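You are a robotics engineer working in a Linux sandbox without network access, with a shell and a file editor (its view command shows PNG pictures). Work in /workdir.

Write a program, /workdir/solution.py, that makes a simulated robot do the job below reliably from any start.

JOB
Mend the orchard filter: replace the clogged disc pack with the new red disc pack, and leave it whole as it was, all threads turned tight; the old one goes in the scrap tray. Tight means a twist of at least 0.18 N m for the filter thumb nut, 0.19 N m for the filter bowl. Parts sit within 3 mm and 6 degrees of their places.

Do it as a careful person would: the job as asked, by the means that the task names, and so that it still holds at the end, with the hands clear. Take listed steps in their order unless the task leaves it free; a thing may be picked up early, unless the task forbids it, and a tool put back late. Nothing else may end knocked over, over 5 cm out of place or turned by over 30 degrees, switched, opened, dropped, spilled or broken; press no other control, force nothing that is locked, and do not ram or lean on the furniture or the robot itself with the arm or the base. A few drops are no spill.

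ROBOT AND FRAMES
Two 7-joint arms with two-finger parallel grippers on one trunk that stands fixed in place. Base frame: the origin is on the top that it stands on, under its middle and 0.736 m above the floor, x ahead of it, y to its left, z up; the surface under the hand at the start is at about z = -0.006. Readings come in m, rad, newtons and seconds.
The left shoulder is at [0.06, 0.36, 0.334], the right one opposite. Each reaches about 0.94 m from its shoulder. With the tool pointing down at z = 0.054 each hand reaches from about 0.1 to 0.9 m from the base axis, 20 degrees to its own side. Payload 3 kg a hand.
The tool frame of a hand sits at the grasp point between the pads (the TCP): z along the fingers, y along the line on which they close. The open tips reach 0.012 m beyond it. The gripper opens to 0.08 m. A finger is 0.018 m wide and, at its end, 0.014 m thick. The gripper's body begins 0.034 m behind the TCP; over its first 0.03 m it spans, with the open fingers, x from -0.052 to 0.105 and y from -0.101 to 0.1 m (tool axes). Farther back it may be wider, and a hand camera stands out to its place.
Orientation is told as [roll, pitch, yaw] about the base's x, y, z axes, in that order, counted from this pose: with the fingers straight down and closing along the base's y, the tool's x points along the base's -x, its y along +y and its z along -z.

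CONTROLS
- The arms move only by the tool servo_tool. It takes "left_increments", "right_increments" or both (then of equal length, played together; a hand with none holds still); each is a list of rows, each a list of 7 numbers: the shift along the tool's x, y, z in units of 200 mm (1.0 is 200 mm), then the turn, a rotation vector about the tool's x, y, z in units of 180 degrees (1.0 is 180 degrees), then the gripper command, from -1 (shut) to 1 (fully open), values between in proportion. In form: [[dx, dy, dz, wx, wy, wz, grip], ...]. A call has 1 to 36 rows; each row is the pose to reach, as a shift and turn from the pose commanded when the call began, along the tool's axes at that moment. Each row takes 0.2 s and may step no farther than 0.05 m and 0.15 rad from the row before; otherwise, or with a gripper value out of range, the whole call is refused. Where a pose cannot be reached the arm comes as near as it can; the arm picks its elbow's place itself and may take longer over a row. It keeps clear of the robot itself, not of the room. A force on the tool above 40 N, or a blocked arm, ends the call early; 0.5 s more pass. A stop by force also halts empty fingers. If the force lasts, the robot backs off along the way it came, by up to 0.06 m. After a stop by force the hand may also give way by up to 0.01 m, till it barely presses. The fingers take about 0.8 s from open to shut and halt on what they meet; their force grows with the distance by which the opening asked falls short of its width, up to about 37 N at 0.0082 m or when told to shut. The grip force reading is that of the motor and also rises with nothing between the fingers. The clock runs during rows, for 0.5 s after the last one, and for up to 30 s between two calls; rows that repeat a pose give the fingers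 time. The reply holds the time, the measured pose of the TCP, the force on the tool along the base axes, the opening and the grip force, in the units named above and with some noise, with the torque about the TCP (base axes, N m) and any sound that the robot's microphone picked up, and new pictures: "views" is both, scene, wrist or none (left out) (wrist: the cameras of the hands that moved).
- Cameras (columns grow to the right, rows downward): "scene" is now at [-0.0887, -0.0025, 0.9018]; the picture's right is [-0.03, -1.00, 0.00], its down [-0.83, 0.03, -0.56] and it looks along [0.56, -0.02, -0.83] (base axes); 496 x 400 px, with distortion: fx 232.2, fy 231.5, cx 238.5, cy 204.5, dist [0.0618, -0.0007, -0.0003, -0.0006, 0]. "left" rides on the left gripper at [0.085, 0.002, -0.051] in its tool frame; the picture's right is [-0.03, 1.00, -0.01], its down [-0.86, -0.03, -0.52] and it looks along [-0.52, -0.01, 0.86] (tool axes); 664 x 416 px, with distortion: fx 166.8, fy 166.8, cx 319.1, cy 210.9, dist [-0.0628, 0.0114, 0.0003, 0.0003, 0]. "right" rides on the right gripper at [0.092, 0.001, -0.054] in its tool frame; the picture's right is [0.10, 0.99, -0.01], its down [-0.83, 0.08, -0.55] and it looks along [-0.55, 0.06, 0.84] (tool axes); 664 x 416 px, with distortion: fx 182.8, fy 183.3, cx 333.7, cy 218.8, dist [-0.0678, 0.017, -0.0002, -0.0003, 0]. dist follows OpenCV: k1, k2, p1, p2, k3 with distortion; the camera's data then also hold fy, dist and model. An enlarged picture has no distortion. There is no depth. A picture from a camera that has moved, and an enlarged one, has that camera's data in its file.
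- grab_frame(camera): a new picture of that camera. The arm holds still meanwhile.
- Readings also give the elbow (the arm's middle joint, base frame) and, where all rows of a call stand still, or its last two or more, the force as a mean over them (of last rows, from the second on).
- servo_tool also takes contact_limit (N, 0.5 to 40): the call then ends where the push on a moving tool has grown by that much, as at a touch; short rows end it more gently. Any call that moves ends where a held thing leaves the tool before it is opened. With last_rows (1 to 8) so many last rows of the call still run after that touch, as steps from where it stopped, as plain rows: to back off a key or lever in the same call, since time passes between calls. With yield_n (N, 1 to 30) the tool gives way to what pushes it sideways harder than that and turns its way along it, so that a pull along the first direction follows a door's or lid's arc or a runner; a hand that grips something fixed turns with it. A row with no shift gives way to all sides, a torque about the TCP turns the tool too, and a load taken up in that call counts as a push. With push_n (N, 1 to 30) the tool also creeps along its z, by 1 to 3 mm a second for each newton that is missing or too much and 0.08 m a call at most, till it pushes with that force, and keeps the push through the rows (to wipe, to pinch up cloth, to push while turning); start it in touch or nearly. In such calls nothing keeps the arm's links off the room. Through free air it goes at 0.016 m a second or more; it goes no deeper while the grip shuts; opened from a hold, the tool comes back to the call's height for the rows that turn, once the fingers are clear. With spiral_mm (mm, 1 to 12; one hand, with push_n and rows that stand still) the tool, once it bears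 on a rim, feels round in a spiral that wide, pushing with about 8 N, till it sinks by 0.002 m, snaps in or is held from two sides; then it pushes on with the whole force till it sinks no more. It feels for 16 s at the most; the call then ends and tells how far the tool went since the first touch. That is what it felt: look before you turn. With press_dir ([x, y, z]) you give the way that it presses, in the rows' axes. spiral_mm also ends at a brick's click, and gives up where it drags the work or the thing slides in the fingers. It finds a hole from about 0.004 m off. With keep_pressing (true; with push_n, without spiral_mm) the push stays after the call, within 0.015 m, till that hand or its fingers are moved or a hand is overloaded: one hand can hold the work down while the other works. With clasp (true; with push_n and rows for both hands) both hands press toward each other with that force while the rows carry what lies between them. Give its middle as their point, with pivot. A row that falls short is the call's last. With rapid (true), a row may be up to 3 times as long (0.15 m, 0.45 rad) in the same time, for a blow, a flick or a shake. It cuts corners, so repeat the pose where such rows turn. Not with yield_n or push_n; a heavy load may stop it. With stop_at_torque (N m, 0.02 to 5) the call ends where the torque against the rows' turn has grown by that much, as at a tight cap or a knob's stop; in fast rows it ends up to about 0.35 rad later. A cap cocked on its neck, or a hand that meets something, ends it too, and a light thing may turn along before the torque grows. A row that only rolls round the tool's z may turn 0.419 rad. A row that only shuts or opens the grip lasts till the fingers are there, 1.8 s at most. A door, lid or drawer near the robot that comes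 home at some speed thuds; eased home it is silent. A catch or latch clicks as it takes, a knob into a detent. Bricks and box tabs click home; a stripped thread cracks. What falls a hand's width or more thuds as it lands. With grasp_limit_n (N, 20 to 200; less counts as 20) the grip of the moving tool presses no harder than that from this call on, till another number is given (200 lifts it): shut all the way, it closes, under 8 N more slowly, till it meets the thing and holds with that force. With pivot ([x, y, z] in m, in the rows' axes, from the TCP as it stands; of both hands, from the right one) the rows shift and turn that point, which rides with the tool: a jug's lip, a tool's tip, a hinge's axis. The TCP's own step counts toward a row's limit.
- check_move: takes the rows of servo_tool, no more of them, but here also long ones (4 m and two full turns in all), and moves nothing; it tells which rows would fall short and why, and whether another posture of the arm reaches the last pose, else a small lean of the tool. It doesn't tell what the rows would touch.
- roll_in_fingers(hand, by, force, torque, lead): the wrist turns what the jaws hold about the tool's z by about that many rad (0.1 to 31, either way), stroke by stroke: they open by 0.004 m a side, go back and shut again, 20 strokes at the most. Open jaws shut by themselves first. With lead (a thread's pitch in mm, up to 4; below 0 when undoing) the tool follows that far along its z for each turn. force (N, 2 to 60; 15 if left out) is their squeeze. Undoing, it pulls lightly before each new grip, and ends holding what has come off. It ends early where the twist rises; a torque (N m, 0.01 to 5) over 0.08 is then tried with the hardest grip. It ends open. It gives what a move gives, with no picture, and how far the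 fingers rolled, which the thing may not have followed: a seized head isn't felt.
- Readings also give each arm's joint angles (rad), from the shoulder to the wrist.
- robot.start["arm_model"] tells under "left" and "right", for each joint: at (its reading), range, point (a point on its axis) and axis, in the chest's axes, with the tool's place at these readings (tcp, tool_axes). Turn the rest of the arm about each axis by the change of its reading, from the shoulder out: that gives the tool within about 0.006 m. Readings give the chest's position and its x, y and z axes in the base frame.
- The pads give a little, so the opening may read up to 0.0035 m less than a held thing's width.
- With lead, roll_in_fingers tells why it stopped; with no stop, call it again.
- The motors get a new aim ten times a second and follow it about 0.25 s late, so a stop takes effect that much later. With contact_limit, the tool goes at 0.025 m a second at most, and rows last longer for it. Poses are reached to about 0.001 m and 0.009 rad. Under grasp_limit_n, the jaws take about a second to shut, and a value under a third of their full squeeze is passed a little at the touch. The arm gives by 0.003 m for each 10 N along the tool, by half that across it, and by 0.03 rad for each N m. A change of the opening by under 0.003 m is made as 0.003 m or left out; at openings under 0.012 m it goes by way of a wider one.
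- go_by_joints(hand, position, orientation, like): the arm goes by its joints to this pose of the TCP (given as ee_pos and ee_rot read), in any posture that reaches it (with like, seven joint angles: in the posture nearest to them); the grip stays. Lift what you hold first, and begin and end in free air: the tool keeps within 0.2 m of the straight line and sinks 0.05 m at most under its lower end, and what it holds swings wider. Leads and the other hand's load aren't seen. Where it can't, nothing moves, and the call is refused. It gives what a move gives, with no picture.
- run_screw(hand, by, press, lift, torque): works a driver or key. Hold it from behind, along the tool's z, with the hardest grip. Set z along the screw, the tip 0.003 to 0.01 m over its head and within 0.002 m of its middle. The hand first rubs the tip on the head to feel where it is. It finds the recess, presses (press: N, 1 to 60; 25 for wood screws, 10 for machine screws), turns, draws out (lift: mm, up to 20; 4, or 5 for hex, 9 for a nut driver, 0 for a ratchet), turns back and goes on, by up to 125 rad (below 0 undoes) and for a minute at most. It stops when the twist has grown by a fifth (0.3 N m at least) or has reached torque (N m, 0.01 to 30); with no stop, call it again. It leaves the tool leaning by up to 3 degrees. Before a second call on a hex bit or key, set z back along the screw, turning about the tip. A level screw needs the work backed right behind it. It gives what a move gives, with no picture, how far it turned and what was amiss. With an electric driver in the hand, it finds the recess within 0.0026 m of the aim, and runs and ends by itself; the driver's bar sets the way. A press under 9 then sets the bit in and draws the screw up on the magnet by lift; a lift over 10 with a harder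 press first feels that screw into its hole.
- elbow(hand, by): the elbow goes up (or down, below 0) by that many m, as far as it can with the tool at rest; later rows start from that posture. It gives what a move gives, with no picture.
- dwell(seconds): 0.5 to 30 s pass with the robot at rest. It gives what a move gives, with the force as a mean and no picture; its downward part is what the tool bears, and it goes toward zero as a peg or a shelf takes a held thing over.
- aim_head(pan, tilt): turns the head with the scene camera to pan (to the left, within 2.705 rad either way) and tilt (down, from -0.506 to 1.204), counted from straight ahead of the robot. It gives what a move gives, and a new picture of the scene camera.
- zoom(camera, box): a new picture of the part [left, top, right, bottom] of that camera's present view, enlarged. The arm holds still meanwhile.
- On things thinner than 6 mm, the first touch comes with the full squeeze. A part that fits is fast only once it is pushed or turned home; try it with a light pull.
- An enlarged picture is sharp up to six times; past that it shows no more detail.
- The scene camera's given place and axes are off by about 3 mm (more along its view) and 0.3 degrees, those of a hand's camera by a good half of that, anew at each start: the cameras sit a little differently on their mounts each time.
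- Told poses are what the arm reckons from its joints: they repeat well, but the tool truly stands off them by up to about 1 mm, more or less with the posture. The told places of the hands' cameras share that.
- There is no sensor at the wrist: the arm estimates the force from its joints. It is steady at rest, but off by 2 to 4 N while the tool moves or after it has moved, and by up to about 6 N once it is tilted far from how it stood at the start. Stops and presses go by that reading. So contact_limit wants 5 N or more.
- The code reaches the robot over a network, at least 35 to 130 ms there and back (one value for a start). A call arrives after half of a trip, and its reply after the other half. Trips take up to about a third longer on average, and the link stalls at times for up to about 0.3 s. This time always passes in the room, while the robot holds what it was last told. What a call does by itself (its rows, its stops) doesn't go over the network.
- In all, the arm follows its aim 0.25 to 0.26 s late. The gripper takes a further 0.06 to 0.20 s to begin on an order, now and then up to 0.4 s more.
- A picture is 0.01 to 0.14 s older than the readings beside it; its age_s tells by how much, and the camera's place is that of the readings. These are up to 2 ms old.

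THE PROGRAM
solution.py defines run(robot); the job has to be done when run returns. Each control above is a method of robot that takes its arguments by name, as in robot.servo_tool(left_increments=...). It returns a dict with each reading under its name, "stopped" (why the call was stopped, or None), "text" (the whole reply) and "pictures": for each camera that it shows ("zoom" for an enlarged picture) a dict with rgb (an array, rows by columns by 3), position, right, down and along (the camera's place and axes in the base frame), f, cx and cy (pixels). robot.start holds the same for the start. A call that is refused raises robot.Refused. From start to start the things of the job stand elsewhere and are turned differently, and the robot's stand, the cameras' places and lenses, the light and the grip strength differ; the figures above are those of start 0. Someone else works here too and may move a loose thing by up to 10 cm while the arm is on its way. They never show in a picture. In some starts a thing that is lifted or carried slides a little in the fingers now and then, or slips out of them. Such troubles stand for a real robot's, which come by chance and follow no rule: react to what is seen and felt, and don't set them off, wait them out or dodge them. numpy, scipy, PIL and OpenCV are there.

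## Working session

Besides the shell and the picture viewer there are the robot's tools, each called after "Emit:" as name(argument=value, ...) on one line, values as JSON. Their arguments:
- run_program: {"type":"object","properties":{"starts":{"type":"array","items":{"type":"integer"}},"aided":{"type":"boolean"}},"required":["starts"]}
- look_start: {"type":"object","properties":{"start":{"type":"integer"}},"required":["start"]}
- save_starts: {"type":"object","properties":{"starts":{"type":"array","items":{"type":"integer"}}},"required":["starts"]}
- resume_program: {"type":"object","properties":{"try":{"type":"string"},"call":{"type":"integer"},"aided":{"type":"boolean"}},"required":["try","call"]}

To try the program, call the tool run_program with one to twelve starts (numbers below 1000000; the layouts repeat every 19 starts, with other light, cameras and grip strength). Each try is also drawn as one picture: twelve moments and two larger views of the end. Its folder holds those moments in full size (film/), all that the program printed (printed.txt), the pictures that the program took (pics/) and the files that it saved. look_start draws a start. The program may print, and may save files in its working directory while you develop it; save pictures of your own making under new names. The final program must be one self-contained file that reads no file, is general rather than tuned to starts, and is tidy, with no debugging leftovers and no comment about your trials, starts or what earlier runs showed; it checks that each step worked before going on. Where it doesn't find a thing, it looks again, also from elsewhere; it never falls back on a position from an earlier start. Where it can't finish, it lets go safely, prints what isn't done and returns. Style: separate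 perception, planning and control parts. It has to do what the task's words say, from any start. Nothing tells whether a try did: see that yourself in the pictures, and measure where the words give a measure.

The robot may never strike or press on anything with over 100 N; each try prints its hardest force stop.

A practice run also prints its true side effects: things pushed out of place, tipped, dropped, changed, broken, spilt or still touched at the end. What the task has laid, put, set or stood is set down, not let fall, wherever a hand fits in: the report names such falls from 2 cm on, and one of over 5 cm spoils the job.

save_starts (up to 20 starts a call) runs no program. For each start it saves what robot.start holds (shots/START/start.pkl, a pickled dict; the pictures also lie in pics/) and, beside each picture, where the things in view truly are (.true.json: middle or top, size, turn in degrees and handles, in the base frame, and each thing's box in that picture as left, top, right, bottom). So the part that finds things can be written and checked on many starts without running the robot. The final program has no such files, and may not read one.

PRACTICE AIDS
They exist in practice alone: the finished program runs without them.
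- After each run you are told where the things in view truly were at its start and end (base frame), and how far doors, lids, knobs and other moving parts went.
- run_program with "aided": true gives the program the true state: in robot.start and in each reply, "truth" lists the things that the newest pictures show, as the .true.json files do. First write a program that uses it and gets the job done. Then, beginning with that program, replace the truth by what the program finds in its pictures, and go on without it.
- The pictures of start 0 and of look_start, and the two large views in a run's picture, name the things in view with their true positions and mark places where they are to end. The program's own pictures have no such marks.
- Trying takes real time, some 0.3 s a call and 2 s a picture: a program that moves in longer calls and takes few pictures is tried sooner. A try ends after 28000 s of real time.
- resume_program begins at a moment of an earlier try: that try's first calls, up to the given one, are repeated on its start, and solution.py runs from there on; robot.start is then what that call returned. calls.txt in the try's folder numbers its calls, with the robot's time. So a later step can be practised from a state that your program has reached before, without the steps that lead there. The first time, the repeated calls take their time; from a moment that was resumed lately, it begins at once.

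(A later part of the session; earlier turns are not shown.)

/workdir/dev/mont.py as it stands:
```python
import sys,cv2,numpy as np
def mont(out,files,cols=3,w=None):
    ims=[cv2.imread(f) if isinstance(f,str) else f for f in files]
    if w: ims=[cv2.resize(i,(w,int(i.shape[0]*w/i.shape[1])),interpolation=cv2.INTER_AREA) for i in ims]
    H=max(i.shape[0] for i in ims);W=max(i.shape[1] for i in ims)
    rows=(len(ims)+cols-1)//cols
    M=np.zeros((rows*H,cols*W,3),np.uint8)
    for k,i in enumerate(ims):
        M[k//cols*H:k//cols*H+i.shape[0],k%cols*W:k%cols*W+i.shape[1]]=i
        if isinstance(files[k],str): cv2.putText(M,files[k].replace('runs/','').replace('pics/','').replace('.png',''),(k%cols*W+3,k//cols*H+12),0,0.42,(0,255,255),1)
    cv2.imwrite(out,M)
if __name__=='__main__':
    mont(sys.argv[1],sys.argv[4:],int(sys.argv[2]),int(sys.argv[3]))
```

```bash
cd /workdir && cat src/50_plan.py
```

```text
# ==================================================================================================
# Planning
#
# The fingers always close along a level line, so a yaw and a tilt tell how the tool is turned.
# The hand camera sits behind the fingers, as seen along the yaw. A positive tilt raises it and
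# swings the palm ahead.
# ==================================================================================================

FINGERS_DOWN = np.diag([-1.0, 1.0, -1.0])
SHOULDER = np.array([0.06, -0.36, 0.334])
SIDE_TILT = 42 * DEGREE         # lets the spindle pass between the palm and the camera
LYING_TILT = 70 * DEGREE        # stands a part up that was taken as it lay on its side
VIEW_TILT = 30 * DEGREE         # makes the hand camera look straight down
WRIST_RANGE = (-3.45, 1.9)      # of the last joint, short of its stops
FIRST_TURN = 1.5                # that a part is turned into its thread before it is let go
WIDE_OPEN = 0.08
PLAY = 0.016                    # by which the fingers open wider than a part
CLEARANCE = 0.03                # from everything while the hand travels
MARGINS = (0.005, 0.015, 0.03, 0.045)
YAWS = np.arange(0, 360, 15) * DEGREE
TILTS = np.arange(-30, 90, 4) * DEGREE
LOOKOUTS = np.array([(0.55, -0.3, 0), (0.6, -0.05, 0), (0.45, 0.15, 0), (0.25, 0.15, 0),
                     (0.35, -0.05, 0), (0.33, -0.3, 0)])

HAND = np.vstack([box_skin(*extent, 0.025) for extent in (
    ((-0.022, 0.022), (-0.102, 0.102), (-0.10, -0.033)),
    ((-0.055, -0.02), (-0.04, 0.04), (-0.08, -0.042)),
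    ((0.02, 0.118), (-0.025, 0.025), (-0.095, -0.046)),
    ((-0.048, 0.048), (-0.048, 0.048), (-0.27, -0.11)))])

# Balls round the forearm: how far up from the wrist and how far out along the wrist's axis.
FOREARM = ((0, 0.06), (0, -0.06), (0.1, 0.05), (0.1, -0.05), (0.2, 0), (0.3, 0), (0.39, 0))


def tool_pose(place, yaw, tilt):
    return Pose(place, turn(yaw * UP) @ turn(tilt * Y) @ FINGERS_DOWN)


def yaw_of(tool):
    """The tool's yaw, counted so that the wrist can turn from any yaw straight to any other."""
    middle = bearing(tool.p - SHOULDER) - np.mean(WRIST_RANGE)
    return middle + math.remainder(bearing(tool.R[:, 1]) - math.pi / 2 - middle, 2 * math.pi)


def tilt_of(tool):
    return math.atan2(tool.R[2, 0], -tool.R[2, 2])


def tilt_in(hold):
    """The tool's tilt at which a part that is held so stands upright."""
    return math.atan2(hold.axis[0], -hold.axis[2])


def is_makeshift(hold):
    """Tells whether a hold serves only to move a part: askew, or far from the part's origin."""
    return abs(hold.axis[1]) > 0.1 or np.linalg.norm(hold.p) > 0.04


def span(part, hold):
    """How far apart the fingers are on a part that is held so."""
    return np.ptp(corners_of(part, hold)[:, 1]) if is_makeshift(hold) else part.width


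def glide(start, end, step=0.04):
    """Poses that lead from start to end, close enough together to be the rows of a move."""
    first, last = (np.array([*tool.p, yaw_of(tool), tilt_of(tool)]) for tool in (start, end))
    change = last - first
    length, angle = np.linalg.norm(change[:3]), np.linalg.norm(change[3:])
    count = math.ceil(max(length / step, angle / 0.125, 1))
    return [tool_pose(v[:3], *v[3:]) for v in np.linspace(first, last, count + 1)[1:]]


def sweep(start, end):
    """Poses that lead straight from start to end while turning the shorter way round."""
    shift, rotation = start.step_to(end)
    shares = np.linspace(0, 1, 41)[1:]
    return [start @ Pose(share * shift, turn(share * rotation)) for share in shares]


def helix(start, axis, angle, pitch):
    """Poses that screw the tool down by the angle, about the vertical through a place."""
    return [Pose(axis - a * pitch / (2 * math.pi) * UP, turn(-a * UP)) @ start.shifted(-axis)
            for a in np.linspace(0, angle, math.ceil(angle / 0.125) + 1)[1:]]


def distinct(tools):
    """The tool poses, without those that are much like an earlier one."""
    given = []
    for tool in tools:
        if not any(tool.is_near(other, 0.02, 0.2) for other in given):
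            given.append(tool)
            yield tool


def cheapest(costs, count=None):
    """The indices of the lowest finite costs, in rising order."""
    return [k for k in np.argsort(costs)[:count] if np.isfinite(costs[k])]


def fingers(opening):
    """Points over both fingers, in the tool's frame."""
    finger = np.vstack([box_skin((-0.009, 0.009), (0, 0.014), (-0.008, 0.012), 0.02),
                        box_skin((-0.011, 0.011), (0.008, 0.027), (-0.033, -0.015), 0.025)])
    return np.vstack([(finger + opening / 2 * Y) * [1, side, 1] for side in (-1, 1)])


def forearm_skin(wrist, elbow, hinge):
    """Points over the wrist and forearm, for arrays of wrist and elbow places and wrist axes."""
    along = unit(elbow - wrist)
    centres = np.stack([wrist + up * along + out * hinge for up, out in FOREARM], axis=1)
    return around(centres[:, :, None], 0.065).reshape(len(wrist), -1, 3)


def arm_at(tools):
    """For each tool pose roughly: points over wrist and forearm, and the strain (1 at a limit)."""
    p, R = np.array([tool.p for tool in tools]), np.array([tool.R for tool in tools])
    along = R[:, :, 2]
    flange = p - 0.207 * along
    elbow = SHOULDER + 0.35 * (flange - SHOULDER) * [1, 1, 0] + 0.25 * UP
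    hinge = unit(np.cross(along, elbow - flange))
    inward = np.cross(hinge, along)
    wrist = flange + 0.088 * inward
    roll = np.arctan2(np.sum(R[:, :, 0] * hinge, axis=1), np.sum(R[:, :, 0] * inward, axis=1))
    roll = (roll - np.mean(WRIST_RANGE) + math.pi) % (2 * math.pi) - math.pi
    bend = np.arctan2(*(np.sum((elbow - wrist) * way, axis=1) for way in (inward, -along)))
    strains = [np.abs(roll) / 2.5, np.abs(np.linalg.norm(wrist - SHOULDER, axis=1) - 0.48) / 0.21,
               np.abs(bend - 1.3) / 1.1]
    return forearm_skin(wrist, elbow, hinge), np.max(strains, axis=0)


class Linkage:
    """The joints of an arm, by which its postures along a path are foreseen."""

    def __init__(self, model, chest):
        self.at, self.axes = np.array(model["at"]), np.array(model["axis"])
        self.points = np.add(model["point"], chest)
        self.tool = Pose(np.add(model["tcp"], chest), np.transpose(model["tool_axes"]))

    def posture(self, angles):
        """At these angles: a point on each joint, the axis of each joint, and the tool's pose."""
        link, points, axes = Pose(), [], []
        for point, axis, angle in zip(self.points, self.axes, angles - self.at):
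            link = link @ Pose(point, turn(angle * axis)) @ Pose(-point)
            points.append(link @ point)
            axes.append(link.R @ axis)
        return np.array(points), np.array(axes), link @ self.tool

    def follow(self, angles, path):
        """The angles at each pose of the path, if the joints always turn as little as they can."""
        for goal in path:
            for _ in range(3):
                points, axes, tool = self.posture(angles)
                rates = np.hstack([np.cross(axes, tool.p - points), axes])
                error = np.hstack([tool.R @ step for step in tool.step_to(goal)])
                angles = angles + rates @ np.linalg.solve(rates.T @ rates + 1e-4 * np.eye(6), error)
            yield angles

    def skins(self, series):
        """For each set of angles, points over the wrist and forearm."""
        points, axes, _ = map(np.array, zip(*map(self.posture, series)))
        return forearm_skin(points[:, 5], points[:, 3], axes[:, 5])


class Bench:
    """Where everything stands, and what room that leaves the arm."""

    def __init__(self):
        self.places = {}        # the pose of each thing that is known and not on the spindle
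        self.stack = [CLOGGED, YELLOW, BLUE, COLLAR, NUT, BOWL]
        self.clutter = np.zeros(GRID.shape[:2])
        self.on_table = np.zeros(GRID.shape[:2], bool)

    @property
    def table(self):
        return self.places[HEAD].p[2] if HEAD in self.places else 0.0

    def under(self, pose):
        """The spot of the table under a pose."""
        return pose.at_height(self.table).p

    def seat_height(self, part):
        """How high over the table the part stands in the stack, or would stand on top of it."""
        below = itertools.takewhile(lambda other: other is not part, self.stack)
        stacked = STACK_SEAT + sum(other.foot + other.top for other in below)
        return BOWL_SEAT if part is BOWL else stacked

    def seat(self, part):
        return Pose(self.places[HEAD].p + (self.seat_height(part) + part.foot) * UP)

    def tilt_for(self, part):
        """The tilt that the hand needs to hold the part at its seat."""
        over_tcp = SPINDLE_TIP - (self.seat_height(part) + part.foot + part.grip)
        return SIDE_TILT if over_tcp > 0.028 else 0.0

    def lift_for(self, part):
        """The lift from its seat that leaves the part well over the spindle and the nut."""
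        return max(0.05, SPINDLE_TIP + 0.015 - self.seat_height(part))

    def shift_filter(self, shift):
        self.places[HEAD] = self.places[HEAD].shifted(shift)

    def on_spindle(self, pose):
        return apart(pose.p, self.places[HEAD].p) < 0.025

    def in_tray(self, pose):
        return bool(np.all(np.abs(self.places[TRAY].inverse() @ pose.p) < (0.058, 0.043, TRAY_RIM)))

    def everything(self):
        if HEAD not in self.places:
            return self.places
        seats = {part: self.seat(part) for part in self.stack}
        return {**self.places, SPINDLE: self.places[HEAD], **seats}

    def relief(self, without=(), margin=0.0, headroom=0.0):
        """For each cell, the greatest height within the margin, with headroom over known things."""
        heights = (self.table + self.clutter).astype(np.float32)
        for thing, pose in self.everything().items():
            for corners in [] if thing in without else thing.bulk:
                covered = filled(heights.shape, np.dstack(cells_of(pose @ corners)[::-1]))
                top = (pose @ corners)[..., 2].max() + headroom
                heights[covered] = np.maximum(heights[covered], top)
        width = 2 * round(margin / CELL) + 1
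        return cv2.dilate(heights, cv2.getStructuringElement(cv2.MORPH_ELLIPSE, (width, width)))

    def gaps(self, tools, extra, without, margins):
        """For each margin and tool pose, the least height of the arm over what is under it."""
        body = np.vstack([HAND, extra])
        points = np.concatenate([[tool @ body for tool in tools], arm_at(tools)[0]], axis=1)
        cells = cells_of(points)
        return np.array([np.min(points[..., 2] - self.relief(without, margin)[cells], axis=1)
                         for margin in margins])

    def costs(self, tools, opening, without=()):
        """How cramped and awkward each tool pose is; infinite where the arm has no room for it."""
        room = np.sum(self.gaps(tools, fingers(opening), without, MARGINS) > 0, axis=0)
        strain = arm_at(tools)[1]
        return np.where((room > 0) & (strain < 1.15), 2 * strain ** 3 + 6 * 0.4 ** room, np.inf)

    def ranked(self, tools, opening, without=(), costs=0.0):
        """Those of the tool poses that the arm has room for, the best first."""
        return [tools[k] for k in cheapest(costs + self.costs(tools, opening, without))]

    def clears(self, linkage, angles, path):
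        """Tells whether along the path the wrist stays bent and the forearm clear of everything.

        Where it starts out short of that, it is enough that it gets no worse.
        """
        series = np.array([angles, *linkage.follow(angles, path)])
        points = linkage.skins(series)
        heights = self.relief((), MARGINS[0], headroom=0.015)
        gaps = np.min(points[..., 2] - heights[cells_of(points)], axis=1)
        bends = series[:, 5]
        return gaps.min() > min(0, gaps[0] - 0.005) and bends.min() > min(0.1, bends[0] - 0.2)

    def routes(self, start, end, extra, keep_low):
        """Paths up from start, over everything between and down to end: a roomy and a tight one."""
        across = [start.at_height(end.p[2]), *glide(start.at_height(end.p[2]), end, 0.03)]
        roomy, tight = end.p[2] + CLEARANCE - self.gaps(across, extra, (), (CLEARANCE, MARGINS[0]))
        tight[3:-3] = roomy[3:-3]
        for needs in (roomy, tight):
            needs = ndimage.maximum_filter1d([start.p[2], *needs, end.p[2]], 3)[1:-1]
            rising, falling = np.maximum.accumulate(needs), np.maximum.accumulate(needs[::-1])[::-1]
            hump = np.minimum(rising, falling)
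            heights = hump if keep_low else np.full_like(hump, hump.max())
            stops = [start, *(tool.at_height(z) for tool, z in zip(across, heights)), end]
            yield [tool for a, b in itertools.pairwise(stops) for tool in glide(a, b)]
            keep_low = True

    def _grips(self, part, pose, tilt):
        if pose.lean < 5 * DEGREE:
            tools = [tool_pose(pose.p + part.grip * UP, yaw * DEGREE, tilt)
                     for yaw in range(0, 360, 5)]
        else:
            axes = [pose.axis] if part is BOWL else [pose.axis, -pose.axis]
            tools = [tool_pose(pose.p + part.grip * axis, bearing(side * axis),
                               tilt + side * math.acos(axis[2]))
                     for axis in axes if axis[2] > -0.5 for side in (1, -1)]
        return [tool.at_height(max(tool.p[2], self.table + 0.014 + 0.006 * math.sin(tool.lean)))
                for tool in tools]

    def grips(self, part, pose, *tilts):
        """Tool poses for taking the part, such that it stands upright at one of the tilts."""
        tools = [tool for tilt in tilts for tool in self._grips(part, pose, tilt)]
        without = [part, SPINDLE, *self.stack] if self.on_spindle(pose) else [part]
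        return self.ranked(tools, part.width + PLAY, without,
                           2 * np.repeat(np.abs(tilts), len(tools) // len(tilts)))

    def makeshift_grips(self, part, pose):
        """Tool poses for taking the fallen bowl round its middle, others by the faces or askew."""
        if pose.lean < (45 if part is BOWL else 10) * DEGREE:
            return []
        grips, middle = [], middle_of(part, pose)
        for skew in (0,) if part is BOWL else (90, 30, -30, 15, -15, 45, -45, 65, -65):
            tools = [tool_pose(middle, bearing(axis) + skew * DEGREE, tilt) @ Pose(-part.grip * UP)
                     for axis in (pose.axis, -pose.axis)
                     for tilt in ([-math.asin(axis[2])] if part is BOWL else TILTS)]
            grips += self.ranked(tools, span(part, tools[0].inverse() @ pose) + PLAY, [part])
        return grips

    def way_out(self, part, pose):
        """The level shift that takes a cornered part into more room, with the least in its way."""
        shifts = polygon(0.05, 24)
        swept = corners_of(part, pose) + np.linspace(0, shifts, 8)[:, :, None]
        hindered = self.relief([part])[cells_of(swept)] > swept[..., 2] + 0.004
        room = self.access()[cells_of(middle_of(part, pose) + shifts)]
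        return shifts[np.argmax(room - 10 * hindered.mean(axis=(0, 2)))]

    def touches(self, part, pose, shift):
        """Tool poses with the shut fingers on top of the part and room to slide it by the shift."""
        crown = crown_of(part, pose)
        tools = [tool_pose(crown, yaw, tilt) @ Pose([math.copysign(0.007, tilt), 0, -0.012])
                 for yaw in YAWS for tilt in np.arange(-36, 61, 8) * DEGREE]
        later = self.costs([tool.shifted(shift) for tool in tools], 0, [part])
        return self.ranked(tools, 0, [part], later)

    def views(self, place, height, extra):
        """Tool poses from which the hand camera looks down on the place."""
        over = place + height * UP
        tools = [tool_pose(over + 0.05 * heading(yaw), yaw, VIEW_TILT) for yaw in YAWS]
        lifts = np.maximum(0, 0.03 - self.gaps(tools, extra, (), [0.03])[0])
        return self.ranked([tool.shifted(lift * UP) for tool, lift in zip(tools, lifts)], WIDE_OPEN,
                           costs=10 * lifts)

    def fittings(self, part, hold):
        """Tool poses that hold the part at its seat in the filter."""
        foot = self.seat(part).p - part.foot * UP
        tools = [setting(part, hold, yaw, tilt_in(hold)).shifted(foot) for yaw in YAWS]
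        if part.pitch:
            least = bearing(foot - SHOULDER) - WRIST_RANGE[1] + 1.5 * FIRST_TURN
            tools = [tool for tool in tools if yaw_of(tool) > least]
        return self.ranked(tools, part.width + PLAY, [SPINDLE, *self.stack])

    def access(self):
        """For each cell, from how many sides the hand gets down to the table round it (0 to 1)."""
        spots = GRID[4::8, 4::8] + (self.table + 0.04) * UP
        tools = [tool_pose(spot, yaw, 0) for spot in spots.reshape(-1, 3) for yaw in YAWS[::3]]
        sides = np.isfinite(self.costs(tools, WIDE_OPEN)).reshape(*spots.shape[:2], -1)
        share = cv2.resize(sides.mean(axis=2), self.on_table.shape[::-1]) * self.on_table
        return ndimage.gaussian_filter(share, 0.06 / CELL)

    def parkings(self, part, hold):
        """Tool poses that stand the part out of the way, with room to take it for its seat."""
        free = depth_in(self.relief() < self.table + 0.001)
        edge = depth_in(self.on_table)
        costs = 2.5 * apart(GRID, self.places[HEAD].p) + 5 * (1 - self.access())
        costs += 40 * np.maximum(0, 0.1 + part.foot / 4 - edge)
        for thing, pose in self.places.items():
            if thing is not BOARD:
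                berth = 0.25 if BOWL in (part, thing) else 0.1
                costs += 20 * np.maximum(0, berth - apart(GRID, pose.p))
        girth = apart(corners_of(part, Pose()), 0).max()
        roomy = (free > girth + 0.022) & (edge > girth + 0.025)
        costs = np.where(roomy, costs, np.inf)[::4, ::4].ravel()
        likely = np.argsort(costs)[:240]
        spots = GRID[::4, ::4].reshape(-1, 3)[likely] + self.table * UP
        grips = [tool_pose(spot + (part.foot + part.grip) * UP, yaw, self.tilt_for(part))
                 for spot in spots for yaw in YAWS[::2]]
        taking = self.costs(grips, part.width + PLAY).reshape(len(spots), -1).min(axis=1)
        costs = costs[likely] + taking / 2
        best = cheapest(costs, 120)
        return self._settings(part, hold, spots[best], costs[best]) if best else []

    def layings(self, part, hold):
        """Tool poses that lay the part down anyhow, with room to take it properly from there."""
        free = depth_in(self.on_table & (self.relief() < self.table + 0.001))
        spots = GRID[::6, ::6][free[::6, ::6] > 0.04] + self.table * UP
        ways, corners = [setting(part, hold, yaw, 0) for yaw in YAWS[::2]], corners_of(part, hold)
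        tools = [way.shifted(spot) for way in ways for spot in spots
                 if free[cells_of(way @ corners + spot)].min() > 0.025]
        if not tools:
            return []
        grips = [grip for tool in tools for tilt in (0, LYING_TILT)
                 for grip in self._grips(part, tool @ hold, tilt)]
        taking = self.costs(grips, part.width + PLAY).reshape(len(tools), -1).min(axis=1)
        return self.ranked(tools, span(part, hold) + PLAY, costs=2 * taking)

    def scrappings(self, part, hold):
        """Tool poses that set the part down in the tray."""
        offsets = lattice((2, 1, 0), 1) * [0.014, 0.012, 0]
        return self._settings(part, hold, self.places[TRAY] @ (offsets + TRAY_FLOOR * UP),
                              40 * apart(offsets, 0))

    def _settings(self, part, hold, spots, costs):
        """Tool poses that set the part on the spots: flat if there is room, else on its rim."""
        tools = []
        for slant in (0,) if part is BOWL else (0, 8, 16, 24, 36, 48):
            tilts = {tilt_in(hold) + sign * slant * DEGREE for sign in (-1, 1)}
            ways = [setting(part, hold, yaw, tilt) for yaw in YAWS[::2] for tilt in tilts]
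            tools += self.ranked([way.shifted(spot) for spot in spots for way in ways],
                                 part.width + PLAY, costs=np.repeat(costs, len(ways)))
            if len(tools) > 100:
                break
        return tools


def setting(part, hold, yaw, tilt):
    """The tool pose that puts the held part over the origin, with its lowest point at height 0."""
    tool = tool_pose(np.zeros(3), yaw, tilt)
    foot = tool @ hold @ (-part.foot * UP)
    return tool.shifted(-np.array([*foot[:2], corners_of(part, tool @ hold)[:, 2].min()]))
```

```bash
cd /workdir && cat src/70_control.py && cat src/20_things.py
```

```text
# ==================================================================================================
# Control
# ==================================================================================================

TOUCH = 6           # N, at which a careful move ends
HOVER = 0.05
ATTEMPTS = 9
STAY = (np.zeros(3), np.zeros(3))
ASIDE = tool_pose([0.40, -0.60, 0.42], 0, 0)
IDLE = tool_pose([-0.04, 0.85, 0.45], 100 * DEGREE, 0)


class Trouble(Exception):
    """A step has not worked out."""


class NoRoom(Trouble):
    """The arm can take none of the poses that would serve."""


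class Arm:
    """Moves one arm and keeps its latest readings."""

    def __init__(self, robot, side):
        self.robot, self.side = robot, side
        self.reply = robot.start
        self.linkage = Linkage(robot.start["arm_model"][side], robot.start["chest position"])
        self.aim = self.pose        # the pose last commanded
        self.opening = WIDE_OPEN    # the opening last commanded

    def reading(self, name):
        return self.reply[f"{self.side}_{name}"]

    @property
    def pose(self):
        turned = Rotation.from_euler("xyz", self.reading("ee_rot")).as_matrix()
        return Pose(self.reading("ee_pos"), turned @ FINGERS_DOWN)

    @property
    def on_aim(self):
        return self.aim.is_near(self.pose, 0.008, 0.04)

    @property
    def angles(self):
        return np.array(self.reading("joint angles"))

    @property
    def wrist(self):
        return self.angles[6]

    def _rows(self, steps):
        grip = 2 * self.opening / WIDE_OPEN - 1
        rows = [[*shift / 0.2, *rotation / math.pi, grip] for shift, rotation in steps]
        return {f"{self.side}_increments": np.array(rows).tolist()}

    def _play(self, steps, **options):
        """Plays steps from the aim, and tells whether they all ran."""
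        self.reply = self.robot.servo_tool(**self._rows(steps), **options)
        stopped = self.reply["stopped"] or ""
        shift, rotation = steps[-1]
        self.aim = self.aim @ Pose(shift, turn(rotation))
        if not stopped and not self.on_aim:
            self.reply = self.robot.dwell(seconds=0.5)
        if not stopped and self.on_aim:
            return True
        self.aim = self.aim.at_height(self.pose.p[2]) if "row's line" in stopped else self.pose
        if "left the tool" in stopped:
            raise Trouble("a part slipped out of the fingers")
        return False

    def follow(self, path, **options):
        """Moves through the poses, and tells whether it got to the end."""
        return all(self._play(self.aim.steps_along(path[k:k + 22]), **options)
                   for k in range(0, len(path), 22))

    def can_follow(self, path):
        stride = math.ceil(len(path) / 36)
        rows = self._rows(self.aim.steps_along(path[::-stride][::-1]))
        return f"{self.side} hand would fall short" not in self.robot.check_move(**rows)

    def travel(self, path):
        if not self.follow(path):
            raise Trouble("the arm was held up")

    def move(self, tool, step=0.02):
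        self.travel(glide(self.aim, tool, step))

    def rise(self, height):
        self.move(self.aim.shifted(height * UP))

    def feel_to(self, z, limit=TOUCH):
        """Moves straight up or down to that height, and tells whether a touch ended it sooner."""
        goal = self.aim.at_height(z)
        near = goal.shifted(np.clip(self.aim.p[2] - z, 0, 0.01) * UP)
        path = glide(self.aim, near, 0.005) + glide(near, goal, 0.002)
        return not self.follow(path, contact_limit=limit)

    def wiggle_down(self):
        """Feels round for a hole while pressing down, and presses into it."""
        self._play([STAY, STAY], push_n=2 * TOUCH, spiral_mm=3,
                   press_dir=(-UP @ self.aim.R).tolist())
        self.aim = self.pose

    def wipe(self, shift):
        """From a touch, presses down a little and moves by a level shift as far as goes easily."""
        start = self.aim.shifted(-0.0015 * UP)
        self.follow([start, *glide(start, start.shifted(shift), 0.005)], contact_limit=4 * TOUCH)

    def centre(self, place, point=(0, 0, 0)):
        """Works off the arm's slack until a point in the tool's frame is right over the place."""
        for gain in (1.0, 0.6, 0.5, 0.5):
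            error = (place - self.pose @ point) * LEVEL
            if np.linalg.norm(error) < 0.00035:
                break
            self.move(self.aim.shifted(gain * error))

    def keep_elbow_up(self):
        if abs(self.angles[2]) > 0.7:
            self.reply = self.robot.elbow(hand=self.side, by=0.1)
            self.aim = self.pose

    def untangle(self):
        """Goes up and then aside by the joints, back into the kind of posture it started in."""
        self.move(self.aim.at_height(ASIDE.p[2]))
        self.reply = self.robot.go_by_joints(
            hand=self.side, position=ASIDE.p.tolist(), orientation=[0, 0, 0],
            like=self.robot.start[f"{self.side}_joint angles"])
        self.aim = self.pose

    def roll(self, angle, pitch=0.0, **options):
        """Turns about the tool's z, following a thread, and tells whether it got to the end."""
        angles = np.linspace(0, angle, math.ceil(abs(angle) / 0.4 + 0.01) + 1)[1:]
        return self._play([(a * pitch / (2 * math.pi) * UP, a * UP) for a in angles], **options)

    def mean_twist(self, angle):
        """Turns in small steps and gives the mean of the torque readings, as each is rough."""
        twists = []
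        for _ in range(10):
            self.roll(angle / 10)
            twists.append(self.reading("torque")[2])
        return np.mean(twists)

    def open_to(self, opening):
        self.opening = opening
        self.rest()

    def rest(self):
        self._play([STAY])

    def holds(self, width):
        return self.opening == 0 and abs(self.reading("grip_width") - width + 0.001) < 0.004


class Eyes:
    """Takes enlarged pictures and makes up for the cameras' being off their told places."""

    def __init__(self, robot, arm):
        self.robot, self.arm = robot, arm
        self.scene_camera = Camera(robot.start["pictures"]["scene"])
        self.hand_camera = Camera(robot.start["pictures"][arm.side])
        self.hand_camera.pose = arm.pose.inverse() @ self.hand_camera.pose
        self.mount = self.hand_camera.pose      # where the hand camera truly sits on the tool
        self.scene_error = np.zeros(3)

    def from_head(self, points):
        reply = self.robot.zoom(camera="scene", box=self.scene_camera.box_round(points))
        picture = Picture(reply["pictures"]["zoom"])
        picture.pose = picture.pose.shifted(-self.scene_error)
        picture.balance()
        return picture

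    def from_hand(self, points):
        self.arm.rest()
        box = self.hand_camera.box_round(self.arm.pose.inverse() @ points)
        picture = Picture(self.robot.zoom(camera=self.arm.side, box=box)["pictures"]["zoom"])
        picture.pose = self.arm.pose @ self.mount
        return picture

    def calibrate(self):
        """Finds out where the hand camera sits by a look at the open fingers."""
        picture = self.from_hand(self.arm.pose @ block(rectangle(0.02, 0.115), -0.01, 0.012))
        pads = find_pads(picture, self.arm.pose)
        if pads is not None:
            self.mount = pads.inverse() @ self.mount
        return pads is not None


# ==================================================================================================
# The things
#
# A shape is a list of Edges, by which a thing is found; a bulk is a list of blocks, which the hand
# keeps clear of; a colour gives the ranges of the three measures of Picture.colours.
# ==================================================================================================

ANY = (-9, 9)


@dataclass(frozen=True, eq=False)
class Thing:
    name: str
    shape: list
    bulk: list
    colour: tuple


@dataclass(frozen=True, eq=False)
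class Part(Thing):
    """A part of the filter. Its origin is the middle of the body that the fingers take."""
    width: float            # of that body
    sides: int              # of that body
    foot: float             # from the origin down to where it stands
    top: float              # from the origin up to its upper face
    core: np.ndarray        # points that show its colour from whichever side
    grip: float             # from the origin up to the TCP that holds it properly
    pitch: float = 0.0      # of its thread
    thread: float = 0.0     # the length of its thread
    twist: float = 0.0      # N m, at which it is tight


def corners_of(thing, pose):
    return pose @ np.vstack([corners.reshape(-1, 3) for corners in thing.bulk])


def middle_of(part, pose):
    return pose @ ((part.top - part.foot) / 2 * UP)


def crown_of(part, pose):
    """The point of the part's surface that is right over its middle."""
    radius, half = apart(corners_of(part, Pose()), 0).max(), (part.top + part.foot) / 2
    height = 1 / max(math.sin(pose.lean) / radius, math.cos(pose.lean) / half)
    return middle_of(part, pose) + height * UP


def spot_under(part, pose):
    """The place under the part's origin that is level with its lowest point."""
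    return pose.at_height(corners_of(part, pose)[:, 2].min()).p


def resting(part, spot, R=np.eye(3)):
    """The pose of a part that is turned so and rests on that spot."""
    return Pose(spot - spot_under(part, Pose(R=R)), R)


def ring(name, colour, width, height, bore, sides, **handling):
    half, outer, inner = height / 2, polygon(width / 2, sides), polygon(bore / 2, sides)
    body = block(outer, -half, half)
    shape = [solid(body), rim(outer + half * UP, UP, 0.004), rim(inner + half * UP, UP),
             rim(inner - half * UP, UP, window=(half, 0, 0.45 * bore))]
    core = polygon(0.33 * width, 8)
    return Part(name, shape, [body], colour, width, sides, half, half, core, **handling)


def disc_pack(name, colour):
    return ring(name + " disc pack", colour, 0.042, 0.022, 0.013, 32, grip=0.008)


BLACK = ((-0.3, 0.2), (-0.2, 0.35), (-9, 0.0))
WHITE = ((-0.12, 0.15), (-0.18, 0.1), (0.1, 9))
RED = disc_pack("red", ((0.6, 9), ANY, ANY))
YELLOW = disc_pack("yellow", ((-0.1, 0.4), (-9, -0.65), (-0.4, 9)))
BLUE = disc_pack("blue", ((-9, -0.1), (0.3, 9), ANY))
CLOGGED = disc_pack("clogged", ((0.05, 0.4), (-0.45, -0.1), (-9, 0.0)))
COLLAR = ring("collar", WHITE, 0.042, 0.010, 0.013, 32, grip=0.009)
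NUT = ring("thumb nut", BLACK, 0.030, 0.016, 0.0085, 10, grip=0.007,
           pitch=0.0015, thread=0.008, twist=0.18)

KNOB = solid([polygon(radius, 12) + z * UP for radius, z in
              ((0.0156, -0.009), (0.016, -0.0086), (0.016, 0.0086), (0.0156, 0.009))])
SKIRT = solid(block(polygon(0.0293, 24), -0.130, -0.112), 0.004, window=(0, 0.019, math.inf))
BOWL = Part("bowl", [KNOB, SKIRT],
            [block(polygon(0.0293, 12), -0.130, -0.009), block(polygon(0.016, 12), -0.009, 0.009)],
            BLACK, width=0.032, sides=12, foot=0.130, top=0.009, grip=0.006,
            core=np.vstack([polygon(0.011, 8), polygon(0.027, 4) - 0.121 * UP]),
            pitch=0.003, thread=0.009, twist=0.19)

# Heights over the foot of the filter head.
BOWL_SEAT, STACK_SEAT, SPINDLE_TIP = 0.056, 0.068, 0.1565

PLATE = block(rectangle(0.2, 0.13), 0, 0.012)
HEAD = Thing("filter", [solid(PLATE, 0.008)],
             [PLATE, block(rectangle(0.2, 0.04), 0, BOWL_SEAT),
              block(polygon(0.036, 12), 0, 0.066)],
             ((-0.4, 0.0), (0.0, 0.4), (-9, -0.3)))
SPINDLE = Thing("spindle", [solid(block(polygon(0.006, 16), STACK_SEAT, 0.138), 0.003),
                            solid(block(polygon(0.004, 16), 0.146, SPINDLE_TIP - 0.001), 0.003),
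                            rim(polygon(0.0032, 16) + SPINDLE_TIP * UP, UP)],
                [block(polygon(0.02, 8), 0, SPINDLE_TIP)], (ANY, ANY, ANY))
TRAY_FLOOR, TRAY_RIM = 0.004, 0.03
TRAY_BODY = np.array([rounded(0.135, 0.105, 0.007), rounded(0.14, 0.11, 0.009) + TRAY_RIM * UP])
TRAY_WALLS = [np.roll(block(rectangle(0.137, 0.107), 0, TRAY_RIM), k, axis=1)[:, :2]
              for k in range(4)]
TRAY = Thing("scrap tray", [solid(TRAY_BODY, 0.01), rim(TRAY_BODY[1], UP, 0.02)],
             [block(rectangle(0.14, 0.11), 0, TRAY_FLOOR), *TRAY_WALLS],
             ((-0.1, 0.1), (-0.12, 0.08), (-0.35, 9)))
BOARD_BODY = block(rectangle(0.14, 0.12), 0, 0.008)
BOARD = Thing("spares board", [solid(BOARD_BODY, 0.008)],
              [BOARD_BODY, block(polygon(0.008, 8), 0, 0.018)],
              ((0.15, 0.6), (-0.6, -0.12), (-9, -0.1)))

# The clearest edges of the open finger pads, in the tool's frame.
PADS = [Edges([(np.multiply(a, [1, side, 1]), np.multiply(b, [1, side, 1]), X, 0 * X)
               for side in (-1, 1)
               for a, b in (((0.009, 0.04925, -0.004), (0.009, 0.04925, 0.008)),
                            ((0.009, 0.040, 0.00956), (0.009, 0.048, 0.00956)),
                            ((-0.009, 0.0407, -0.0052), (-0.009, 0.0467, -0.0052)),
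                            ((-0.009, 0.0401, -0.005), (-0.009, 0.0401, -0.001)))], 0.001)]
```

```bash
cd /workdir && cat dev/hooks.py dev/x_stress.py dev/x_rem.py dev/x_lie.py; cat dev/lib.py
```

```text
# ---------------- dev hooks ----------------
import pickle, time, traceback, os
np.set_printoptions(precision=1,suppress=True,linewidth=220)
_LOG=open('dev.log','w'); _N=[0]; _TR={}; _CL=[0.0]; _SUP=[]
def log(*a): print(f'[{_N[0]} {_CL[0]:.0f}]',*a,file=_LOG,flush=True)
class _Proxy:
    def __init__(s,r): s.r=r; s.start=r.start; s.Refused=r.Refused
    def __getattr__(s,n):
        f=getattr(s.r,n)
        def g(**k):
            r=f(**k); _N[0]+=1; _CL[0]=r.get('clock',_CL[0])
            if r.get('pictures'):
                _TR.clear(); t=r.get('truth') or []
                for o in (t['things'] if isinstance(t,dict) else t): _TR[o['name']]=o
            ex=[l for l in r['text'].split('\n') if not l.startswith(('left_','right_','chest','head pan','clock','left joints','right joints','stops so far','truth')) and 'times; it has' not in l]
            if n=='check_move':
                if 'fall short' in r['text']: log('   check:',r['text'][28:150])
            elif n in('elbow','go_by_joints'): log(n,'    elbow',np.array(r['right_joint angles']),r['stopped'])
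            elif n not in('zoom','grab_frame') and (ex or r['stopped']):
                log('   ',n,'|'.join(ex)[:200].replace('the force on the tool changed by as much as was asked; the commanded pose now lies on the row\'s line, as far along as the tool got','TOUCH'),'z %.1f'%(1000*r['right_ee_pos'][2]),'F',np.array(r['right_wrist_force']),'Tz',r['right_torque'][2],'w',r['right_grip_width'])
            return r
        return g
_NAME={'collar':'filter collar','thumb nut':'filter thumb nut','bowl':'filter bowl'}
def _true(part):
    o=_TR.get(_NAME.get(part.name,part.name))
    if o is None: return None,None
    return np.array(o['centre']),o['tilt']
def _err(part,pose):
    c,t=_true(part)
    if c is None or pose is None: return ''
    return f'ERR {1000*(pose@((part.top-part.foot)/2*UP)-c)} lean {pose.lean/DEGREE:.1f}/{t}'
_search=search
def search(*a,**k):
    f=_search(*a,**k); _SUP.append(round(f.support,2)); return f
def _enc(x):
    if isinstance(x,Picture): return ('pic',dict(rgb=x.rgb.astype(np.uint8),position=x.pose.p,right=x.pose.R[:,0],down=x.pose.R[:,1],along=x.pose.R[:,2],f=x.focal[0],cx=x.centre[0],cy=x.centre[1]))
    if isinstance(x,Thing): return ('thing',x.name)
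    if isinstance(x,Pose): return ('pose',(x.p,x.R))
    if isinstance(x,(tuple,list)): return ('list',[_enc(y) for y in x])
    return ('raw',x)
def _wrap_find(name):
    f=globals()[name]
    def g(*a):
        _SUP.clear(); t=time.process_time(); r=f(*a); t=time.process_time()-t
        pickle.dump((name,[_enc(x) for x in a],_enc(r),dict(_TR)),open(f'f{_N[0]:03d}_{name}.pkl','wb'))
        part=next((x for x in a if isinstance(x,Thing)),None); info=''
        if r is None: info='NONE'
        elif name=='find_held': info=f'hold {1000*r.p} tilt {tilt_in(r)/DEGREE:.1f} (was {1000*a[3].p} {tilt_in(a[3])/DEGREE:.1f}) '+_err(part,a[2]@r)
        elif name=='find_pads': info=1000*r.p
        elif name=='read_packs': info=[p.name for p in r]
        elif name=='find_spindle': info=f'off {1000*(r.p-a[1].p)}'+(f" ERR {1000*(r.p-_TR['filter head']['centre'])[:2]}" if 'filter head' in _TR else '')
        elif isinstance(part,Part): info=f'off {1000*(r.p-getattr(a[2],"p",a[2]))} lean {r.lean/DEGREE:.1f} '+_err(part,r)
        else: info=1000*r.p
        log('  ',name,part.name if part else '',_SUP,info,f'{t:.1f}s'); return r
    globals()[name]=g
for _n in [n for n in list(globals()) if n.startswith('find_') or n=='read_packs']: _wrap_find(_n)
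def _dump(j):
    b=j.bench
    pickle.dump(dict(places={t.name:(p.p,p.R) for t,p in b.places.items()},stack=[t.name for t in b.stack],clutter=b.clutter.astype(np.float16),on_table=b.on_table,load=j.load and j.load.name,hold=j.hold and (j.hold.p,j.hold.R),aim=(j.arm.aim.p,j.arm.aim.R),opening=j.arm.opening,mount=(j.eyes.mount.p,j.eyes.mount.R),scene_error=j.eyes.scene_error,scene=j.overview and _enc(j.overview.picture),explained=j.overview and j.overview.explained),open(f'b{_N[0]:03d}.pkl','wb'))
_cl=Bench.clears
def _cl2(s,L,q,path):
    r=_cl(s,L,q,path)
    Q=np.array([q,*L.follow(q,path)]); P=L.skins(Q); g=np.min(P[...,2]-s.relief((),MARGINS[0],0.015)[cells_of(P)],axis=1)
    if r and g.min()<0.015: log('   NEAR gap %.3f'%g.min())
    if not r:
        log('   UNCLEAR yaw %.0f tilt %.0f gap %.3f at %d/%d bend %.2f'%(yaw_of(path[-1])/DEGREE,tilt_of(path[-1])/DEGREE,g.min(),g.argmin(),len(g),Q[:,5].min()))
    return r
Bench.clears=_cl2
_fo=Arm.follow
def _fo2(s,path,**o):
    q=s.angles; r=_fo(s,path,**o)
    if r and len(path)>6 and not o and s.side=='right':
        p=list(s.linkage.follow(q,path))[-1]; A,B=s.linkage.skins([p,s.angles]); e=np.linalg.norm(A-B,axis=1).reshape(len(FOREARM),-1).max(axis=1)
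        log('   PRED wrist %.0f mid %.0f elbow %.0f q6 %.2f'%(1000*e[:2].max(),1000*e[4],1000*e[6],p[5]-s.angles[5]))
    return r
Arm.follow=_fo2
_oa=Arm.on_aim.fget
def _oa2(s):
    r=_oa(s)
    if not r:
        d,a=s.aim.step_to(s.pose); log('   OFFAIM mm',1000*(s.pose.p-s.aim.p),'mrad',1000*a,'F',np.array(s.reading('wrist_force')),'q',s.angles)
    return r
Arm.on_aim=property(_oa2)
_mt=Arm.mean_twist
def _mt2(s,a):
    r=_mt(s,a); log('    mean twist %.3f gf %.0f'%(r,s.reading('gripper_force'))); return r
Arm.mean_twist=_mt2
_ov=Overview.__init__
def _ov2(s,p,t):
    pickle.dump(('overview',[_enc(p),_enc(t)],_enc(None),dict(_TR)),open(f'f{_N[0]:03d}_overview.pkl','wb')); _ov(s,p,t)
Overview.__init__=_ov2
def _wrap(cls,name):
    f=getattr(cls,name)
    def g(s,*a,**k):
        if name in ('park','put_on','pick_up','discard'): _dump(s)
        if name!='approach': log(name,*[x.name for x in a if isinstance(x,Thing)])
        try: r=f(s,*a,**k)
        except Trouble as e:
            if not hasattr(e,'seen'): e.seen=1; log('TROUBLE',e); _dump(s)
            raise
        if name=='approach': log('   at',np.round(1000*r.p),'yaw %.0f tilt %.0f'%(yaw_of(r)/DEGREE,tilt_of(r)/DEGREE),'gaps',np.round(1000*s.bench.gaps([r],np.zeros((0,3)),[SPINDLE,*s.bench.stack],MARGINS)[:,0]) if HEAD in s.bench.places else '','q',np.array(s.arm.reading('joint angles')))
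        return r
    setattr(cls,name,g)
for _n in ('get_ready','survey','approach','remove','install','take_off','pick_up','park','discard','put_on','screw_on','unscrew','finish'): _wrap(Job,_n)
_run=run
def run(robot):
    try: _run(_Proxy(robot))
    except Exception: log(traceback.format_exc()); print('CRASH',traceback.format_exc()[-300:])
def _restore(robot,f):
    d=pickle.load(open(f,'rb')); T={t.name:t for t in list(globals().values()) if isinstance(t,Thing)}
    r=_Proxy(robot); st=dict(r.dwell(seconds=0.5)); st['pictures']={c:r.grab_frame(camera=c)['pictures'][c] for c in ('scene','right')}; st['arm_model']=pickle.load(open('/workdir/shots/0/start.pkl','rb'))['arm_model']; r.start=st
    j=Job(r); b=j.bench; b.places={T[k]:Pose(*v) for k,v in d['places'].items()}; b.stack=[T[k] for k in d['stack']]
    b.clutter=d['clutter'].astype(float); b.on_table=d['on_table']; j.load=T.get(d['load']); j.hold=d['hold'] and Pose(*d['hold'])
    j.arm.aim=Pose(*d['aim']); j.arm.opening=d['opening']; j.eyes.mount=Pose(*d['mount']); j.eyes.scene_error=d['scene_error']
    j.overview=Overview(Picture(d['scene'][1]),b.table)
    if 'explained' in d: j.overview.explained=d['explained']
    return j

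_J=[]; _S=dict(load=None,left=None,rng=None,n=0)
_ji=Job.__init__
def _ji2(s,r):
    _ji(s,r); _J.append(s); _S['rng']=np.random.default_rng(int(abs(r.start['pictures']['scene']['rgb']).sum()))
Job.__init__=_ji2
_pl=Arm._play
def _pl2(s,steps,**o):
    j=_J[-1]
    if j.load is not _S['load']:
        _S['load']=j.load; _S['left']=int(_S['rng'].integers(1,20 if s.aim.p[2]>0.07 and j.bench.on_spindle(s.aim) else 32)) if j.load and _S['rng'].random()<0.55 and _S['n']<6 else None
    if _S['left'] is not None and not o:
        n=_S['left']; _S['left']-=len(steps)
        if n<len(steps):
            _S['left']=None; _S['n']+=1; rows=s._rows(steps)
            for r in rows['right_increments'][n:]: r[6]=min(1,2*(s.reading('grip_width')+0.012)/WIDE_OPEN-1)
            s.reply=s.robot.servo_tool(**rows); at=s.aim@steps[n][0]; s.aim=s.aim@Pose(steps[-1][0],turn(steps[-1][1])); _pl(s,[STAY])
            log('DROPPED',j.load.name,np.round(1000*at),'head',np.round(1000*j.bench.places[HEAD].p)); raise Trouble('dev drop')
    return _pl(s,steps,**o)
Arm._play=_pl2
import builtins
def print(*a,**k):
    if not str(a[0]).startswith(('Trying','Not done')): builtins.print(*a,**k)

_rec=Job.recover
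def _rec2(s,t):
    _S['lost']=_S.get('lost',0)+1 if 'not to be found' in str(t) else 0
    if _S['lost']>=2: raise ValueError('gave up')
    _rec(s,t)
Job.recover=_rec2
def run(robot):
    try: _run(_Proxy(robot))
    except Exception: log(traceback.format_exc()); print('END',traceback.format_exc()[-60:])

def run(robot):
    f=open('/workdir/dev/resume.txt').read().split()
    j=_restore(robot,f[0])
    try: j.persist(partial(j.remove,globals()[f[1]])); print('done')
    except Exception: print(traceback.format_exc()[-400:])
    j.persist(j.finish)

def run(robot):
    f=open('/workdir/dev/resume.txt').read().split()
    j=_restore(robot,f[0])
    if len(f)>1: j.load=None; j.arm.aim=j.arm.pose; j.arm.opening=j.arm.reading('grip_width')
    try:
        for part in (RED,YELLOW,BLUE,COLLAR,NUT,BOWL):
            if part not in j.bench.stack:
                j.persist(partial(j.install,part)); print('done',part.name); break
    except Exception: print(traceback.format_exc()[-400:])
    j.persist(j.finish)
import glob,pickle,json,sys,time
for _f in sorted(glob.glob('/workdir/src/*.py')): exec(compile(open(_f).read(),_f,'exec'))
sys.path.insert(0,'/workdir/dev')
from mont import mont
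from util import load, truth
np.set_printoptions(precision=4,suppress=True,linewidth=200)
def tool_of(r): return Pose(r['right_ee_pos'],Rotation.from_euler('xyz',r['right_ee_rot']).as_matrix()@FINGERS_DOWN)
def draw(pic,shape,pose,im=None,col=(0,0,255),txt=None):
    if im is None: im=np.ascontiguousarray(pic.rgb[:,:,::-1].astype(np.uint8))
    for u,v in pic.project(pic.outline(shape,pose)[0]): cv2.circle(im,(int(u*16),int(v*16)),20,col,-1,cv2.LINE_AA,4)
    if txt: cv2.putText(im,txt,(5,25),0,0.8,(0,0,255),2)
    return im
S7=[1,2,3,4,6,8,9,12,15,16]
def log7(s): return pickle.load(open(f'/workdir/runs/007_start{s}/log.pkl','rb'))
def log13(s): return pickle.load(open(f'/workdir/runs/0{13 if s<10 else 14}_start{s}/log.pkl','rb'))
_THINGS={t.name:t for t in list(globals().values()) if isinstance(t,Thing)}
def dec(x):
    k,v=x
    return Picture(v) if k=='pic' else _THINGS[v] if k=='thing' else Pose(*v) if k=='pose' else [dec(y) for y in v] if k=='list' else v
def case(f):
    n,a,r,t=pickle.load(open(f,'rb')); return n,[dec(x) for x in a],dec(r),t
def show_case(f):
    n,a,r,t=case(f); pic=a[0]; im=np.ascontiguousarray(pic.rgb[:,:,::-1].astype(np.uint8))
    if isinstance(r,Pose) and isinstance(a[1],Thing): draw(pic,a[1].shape,a[2]@r if n=='find_held' else r,im)
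    cv2.putText(im,f.replace('runs/',''),(5,20),0,0.6,(0,0,255),2); return im
def bench_of(f):
    d=pickle.load(open(f,'rb')); b=Bench(); b.places={_THINGS[k]:Pose(*v) for k,v in d['places'].items()}; b.stack=[_THINGS[k] for k in d['stack']]
    b.clutter=d['clutter'].astype(float); b.on_table=d['on_table']
    return b,_THINGS.get(d['load']),d['hold'] and Pose(*d['hold']),Pose(*d['aim']),d
```

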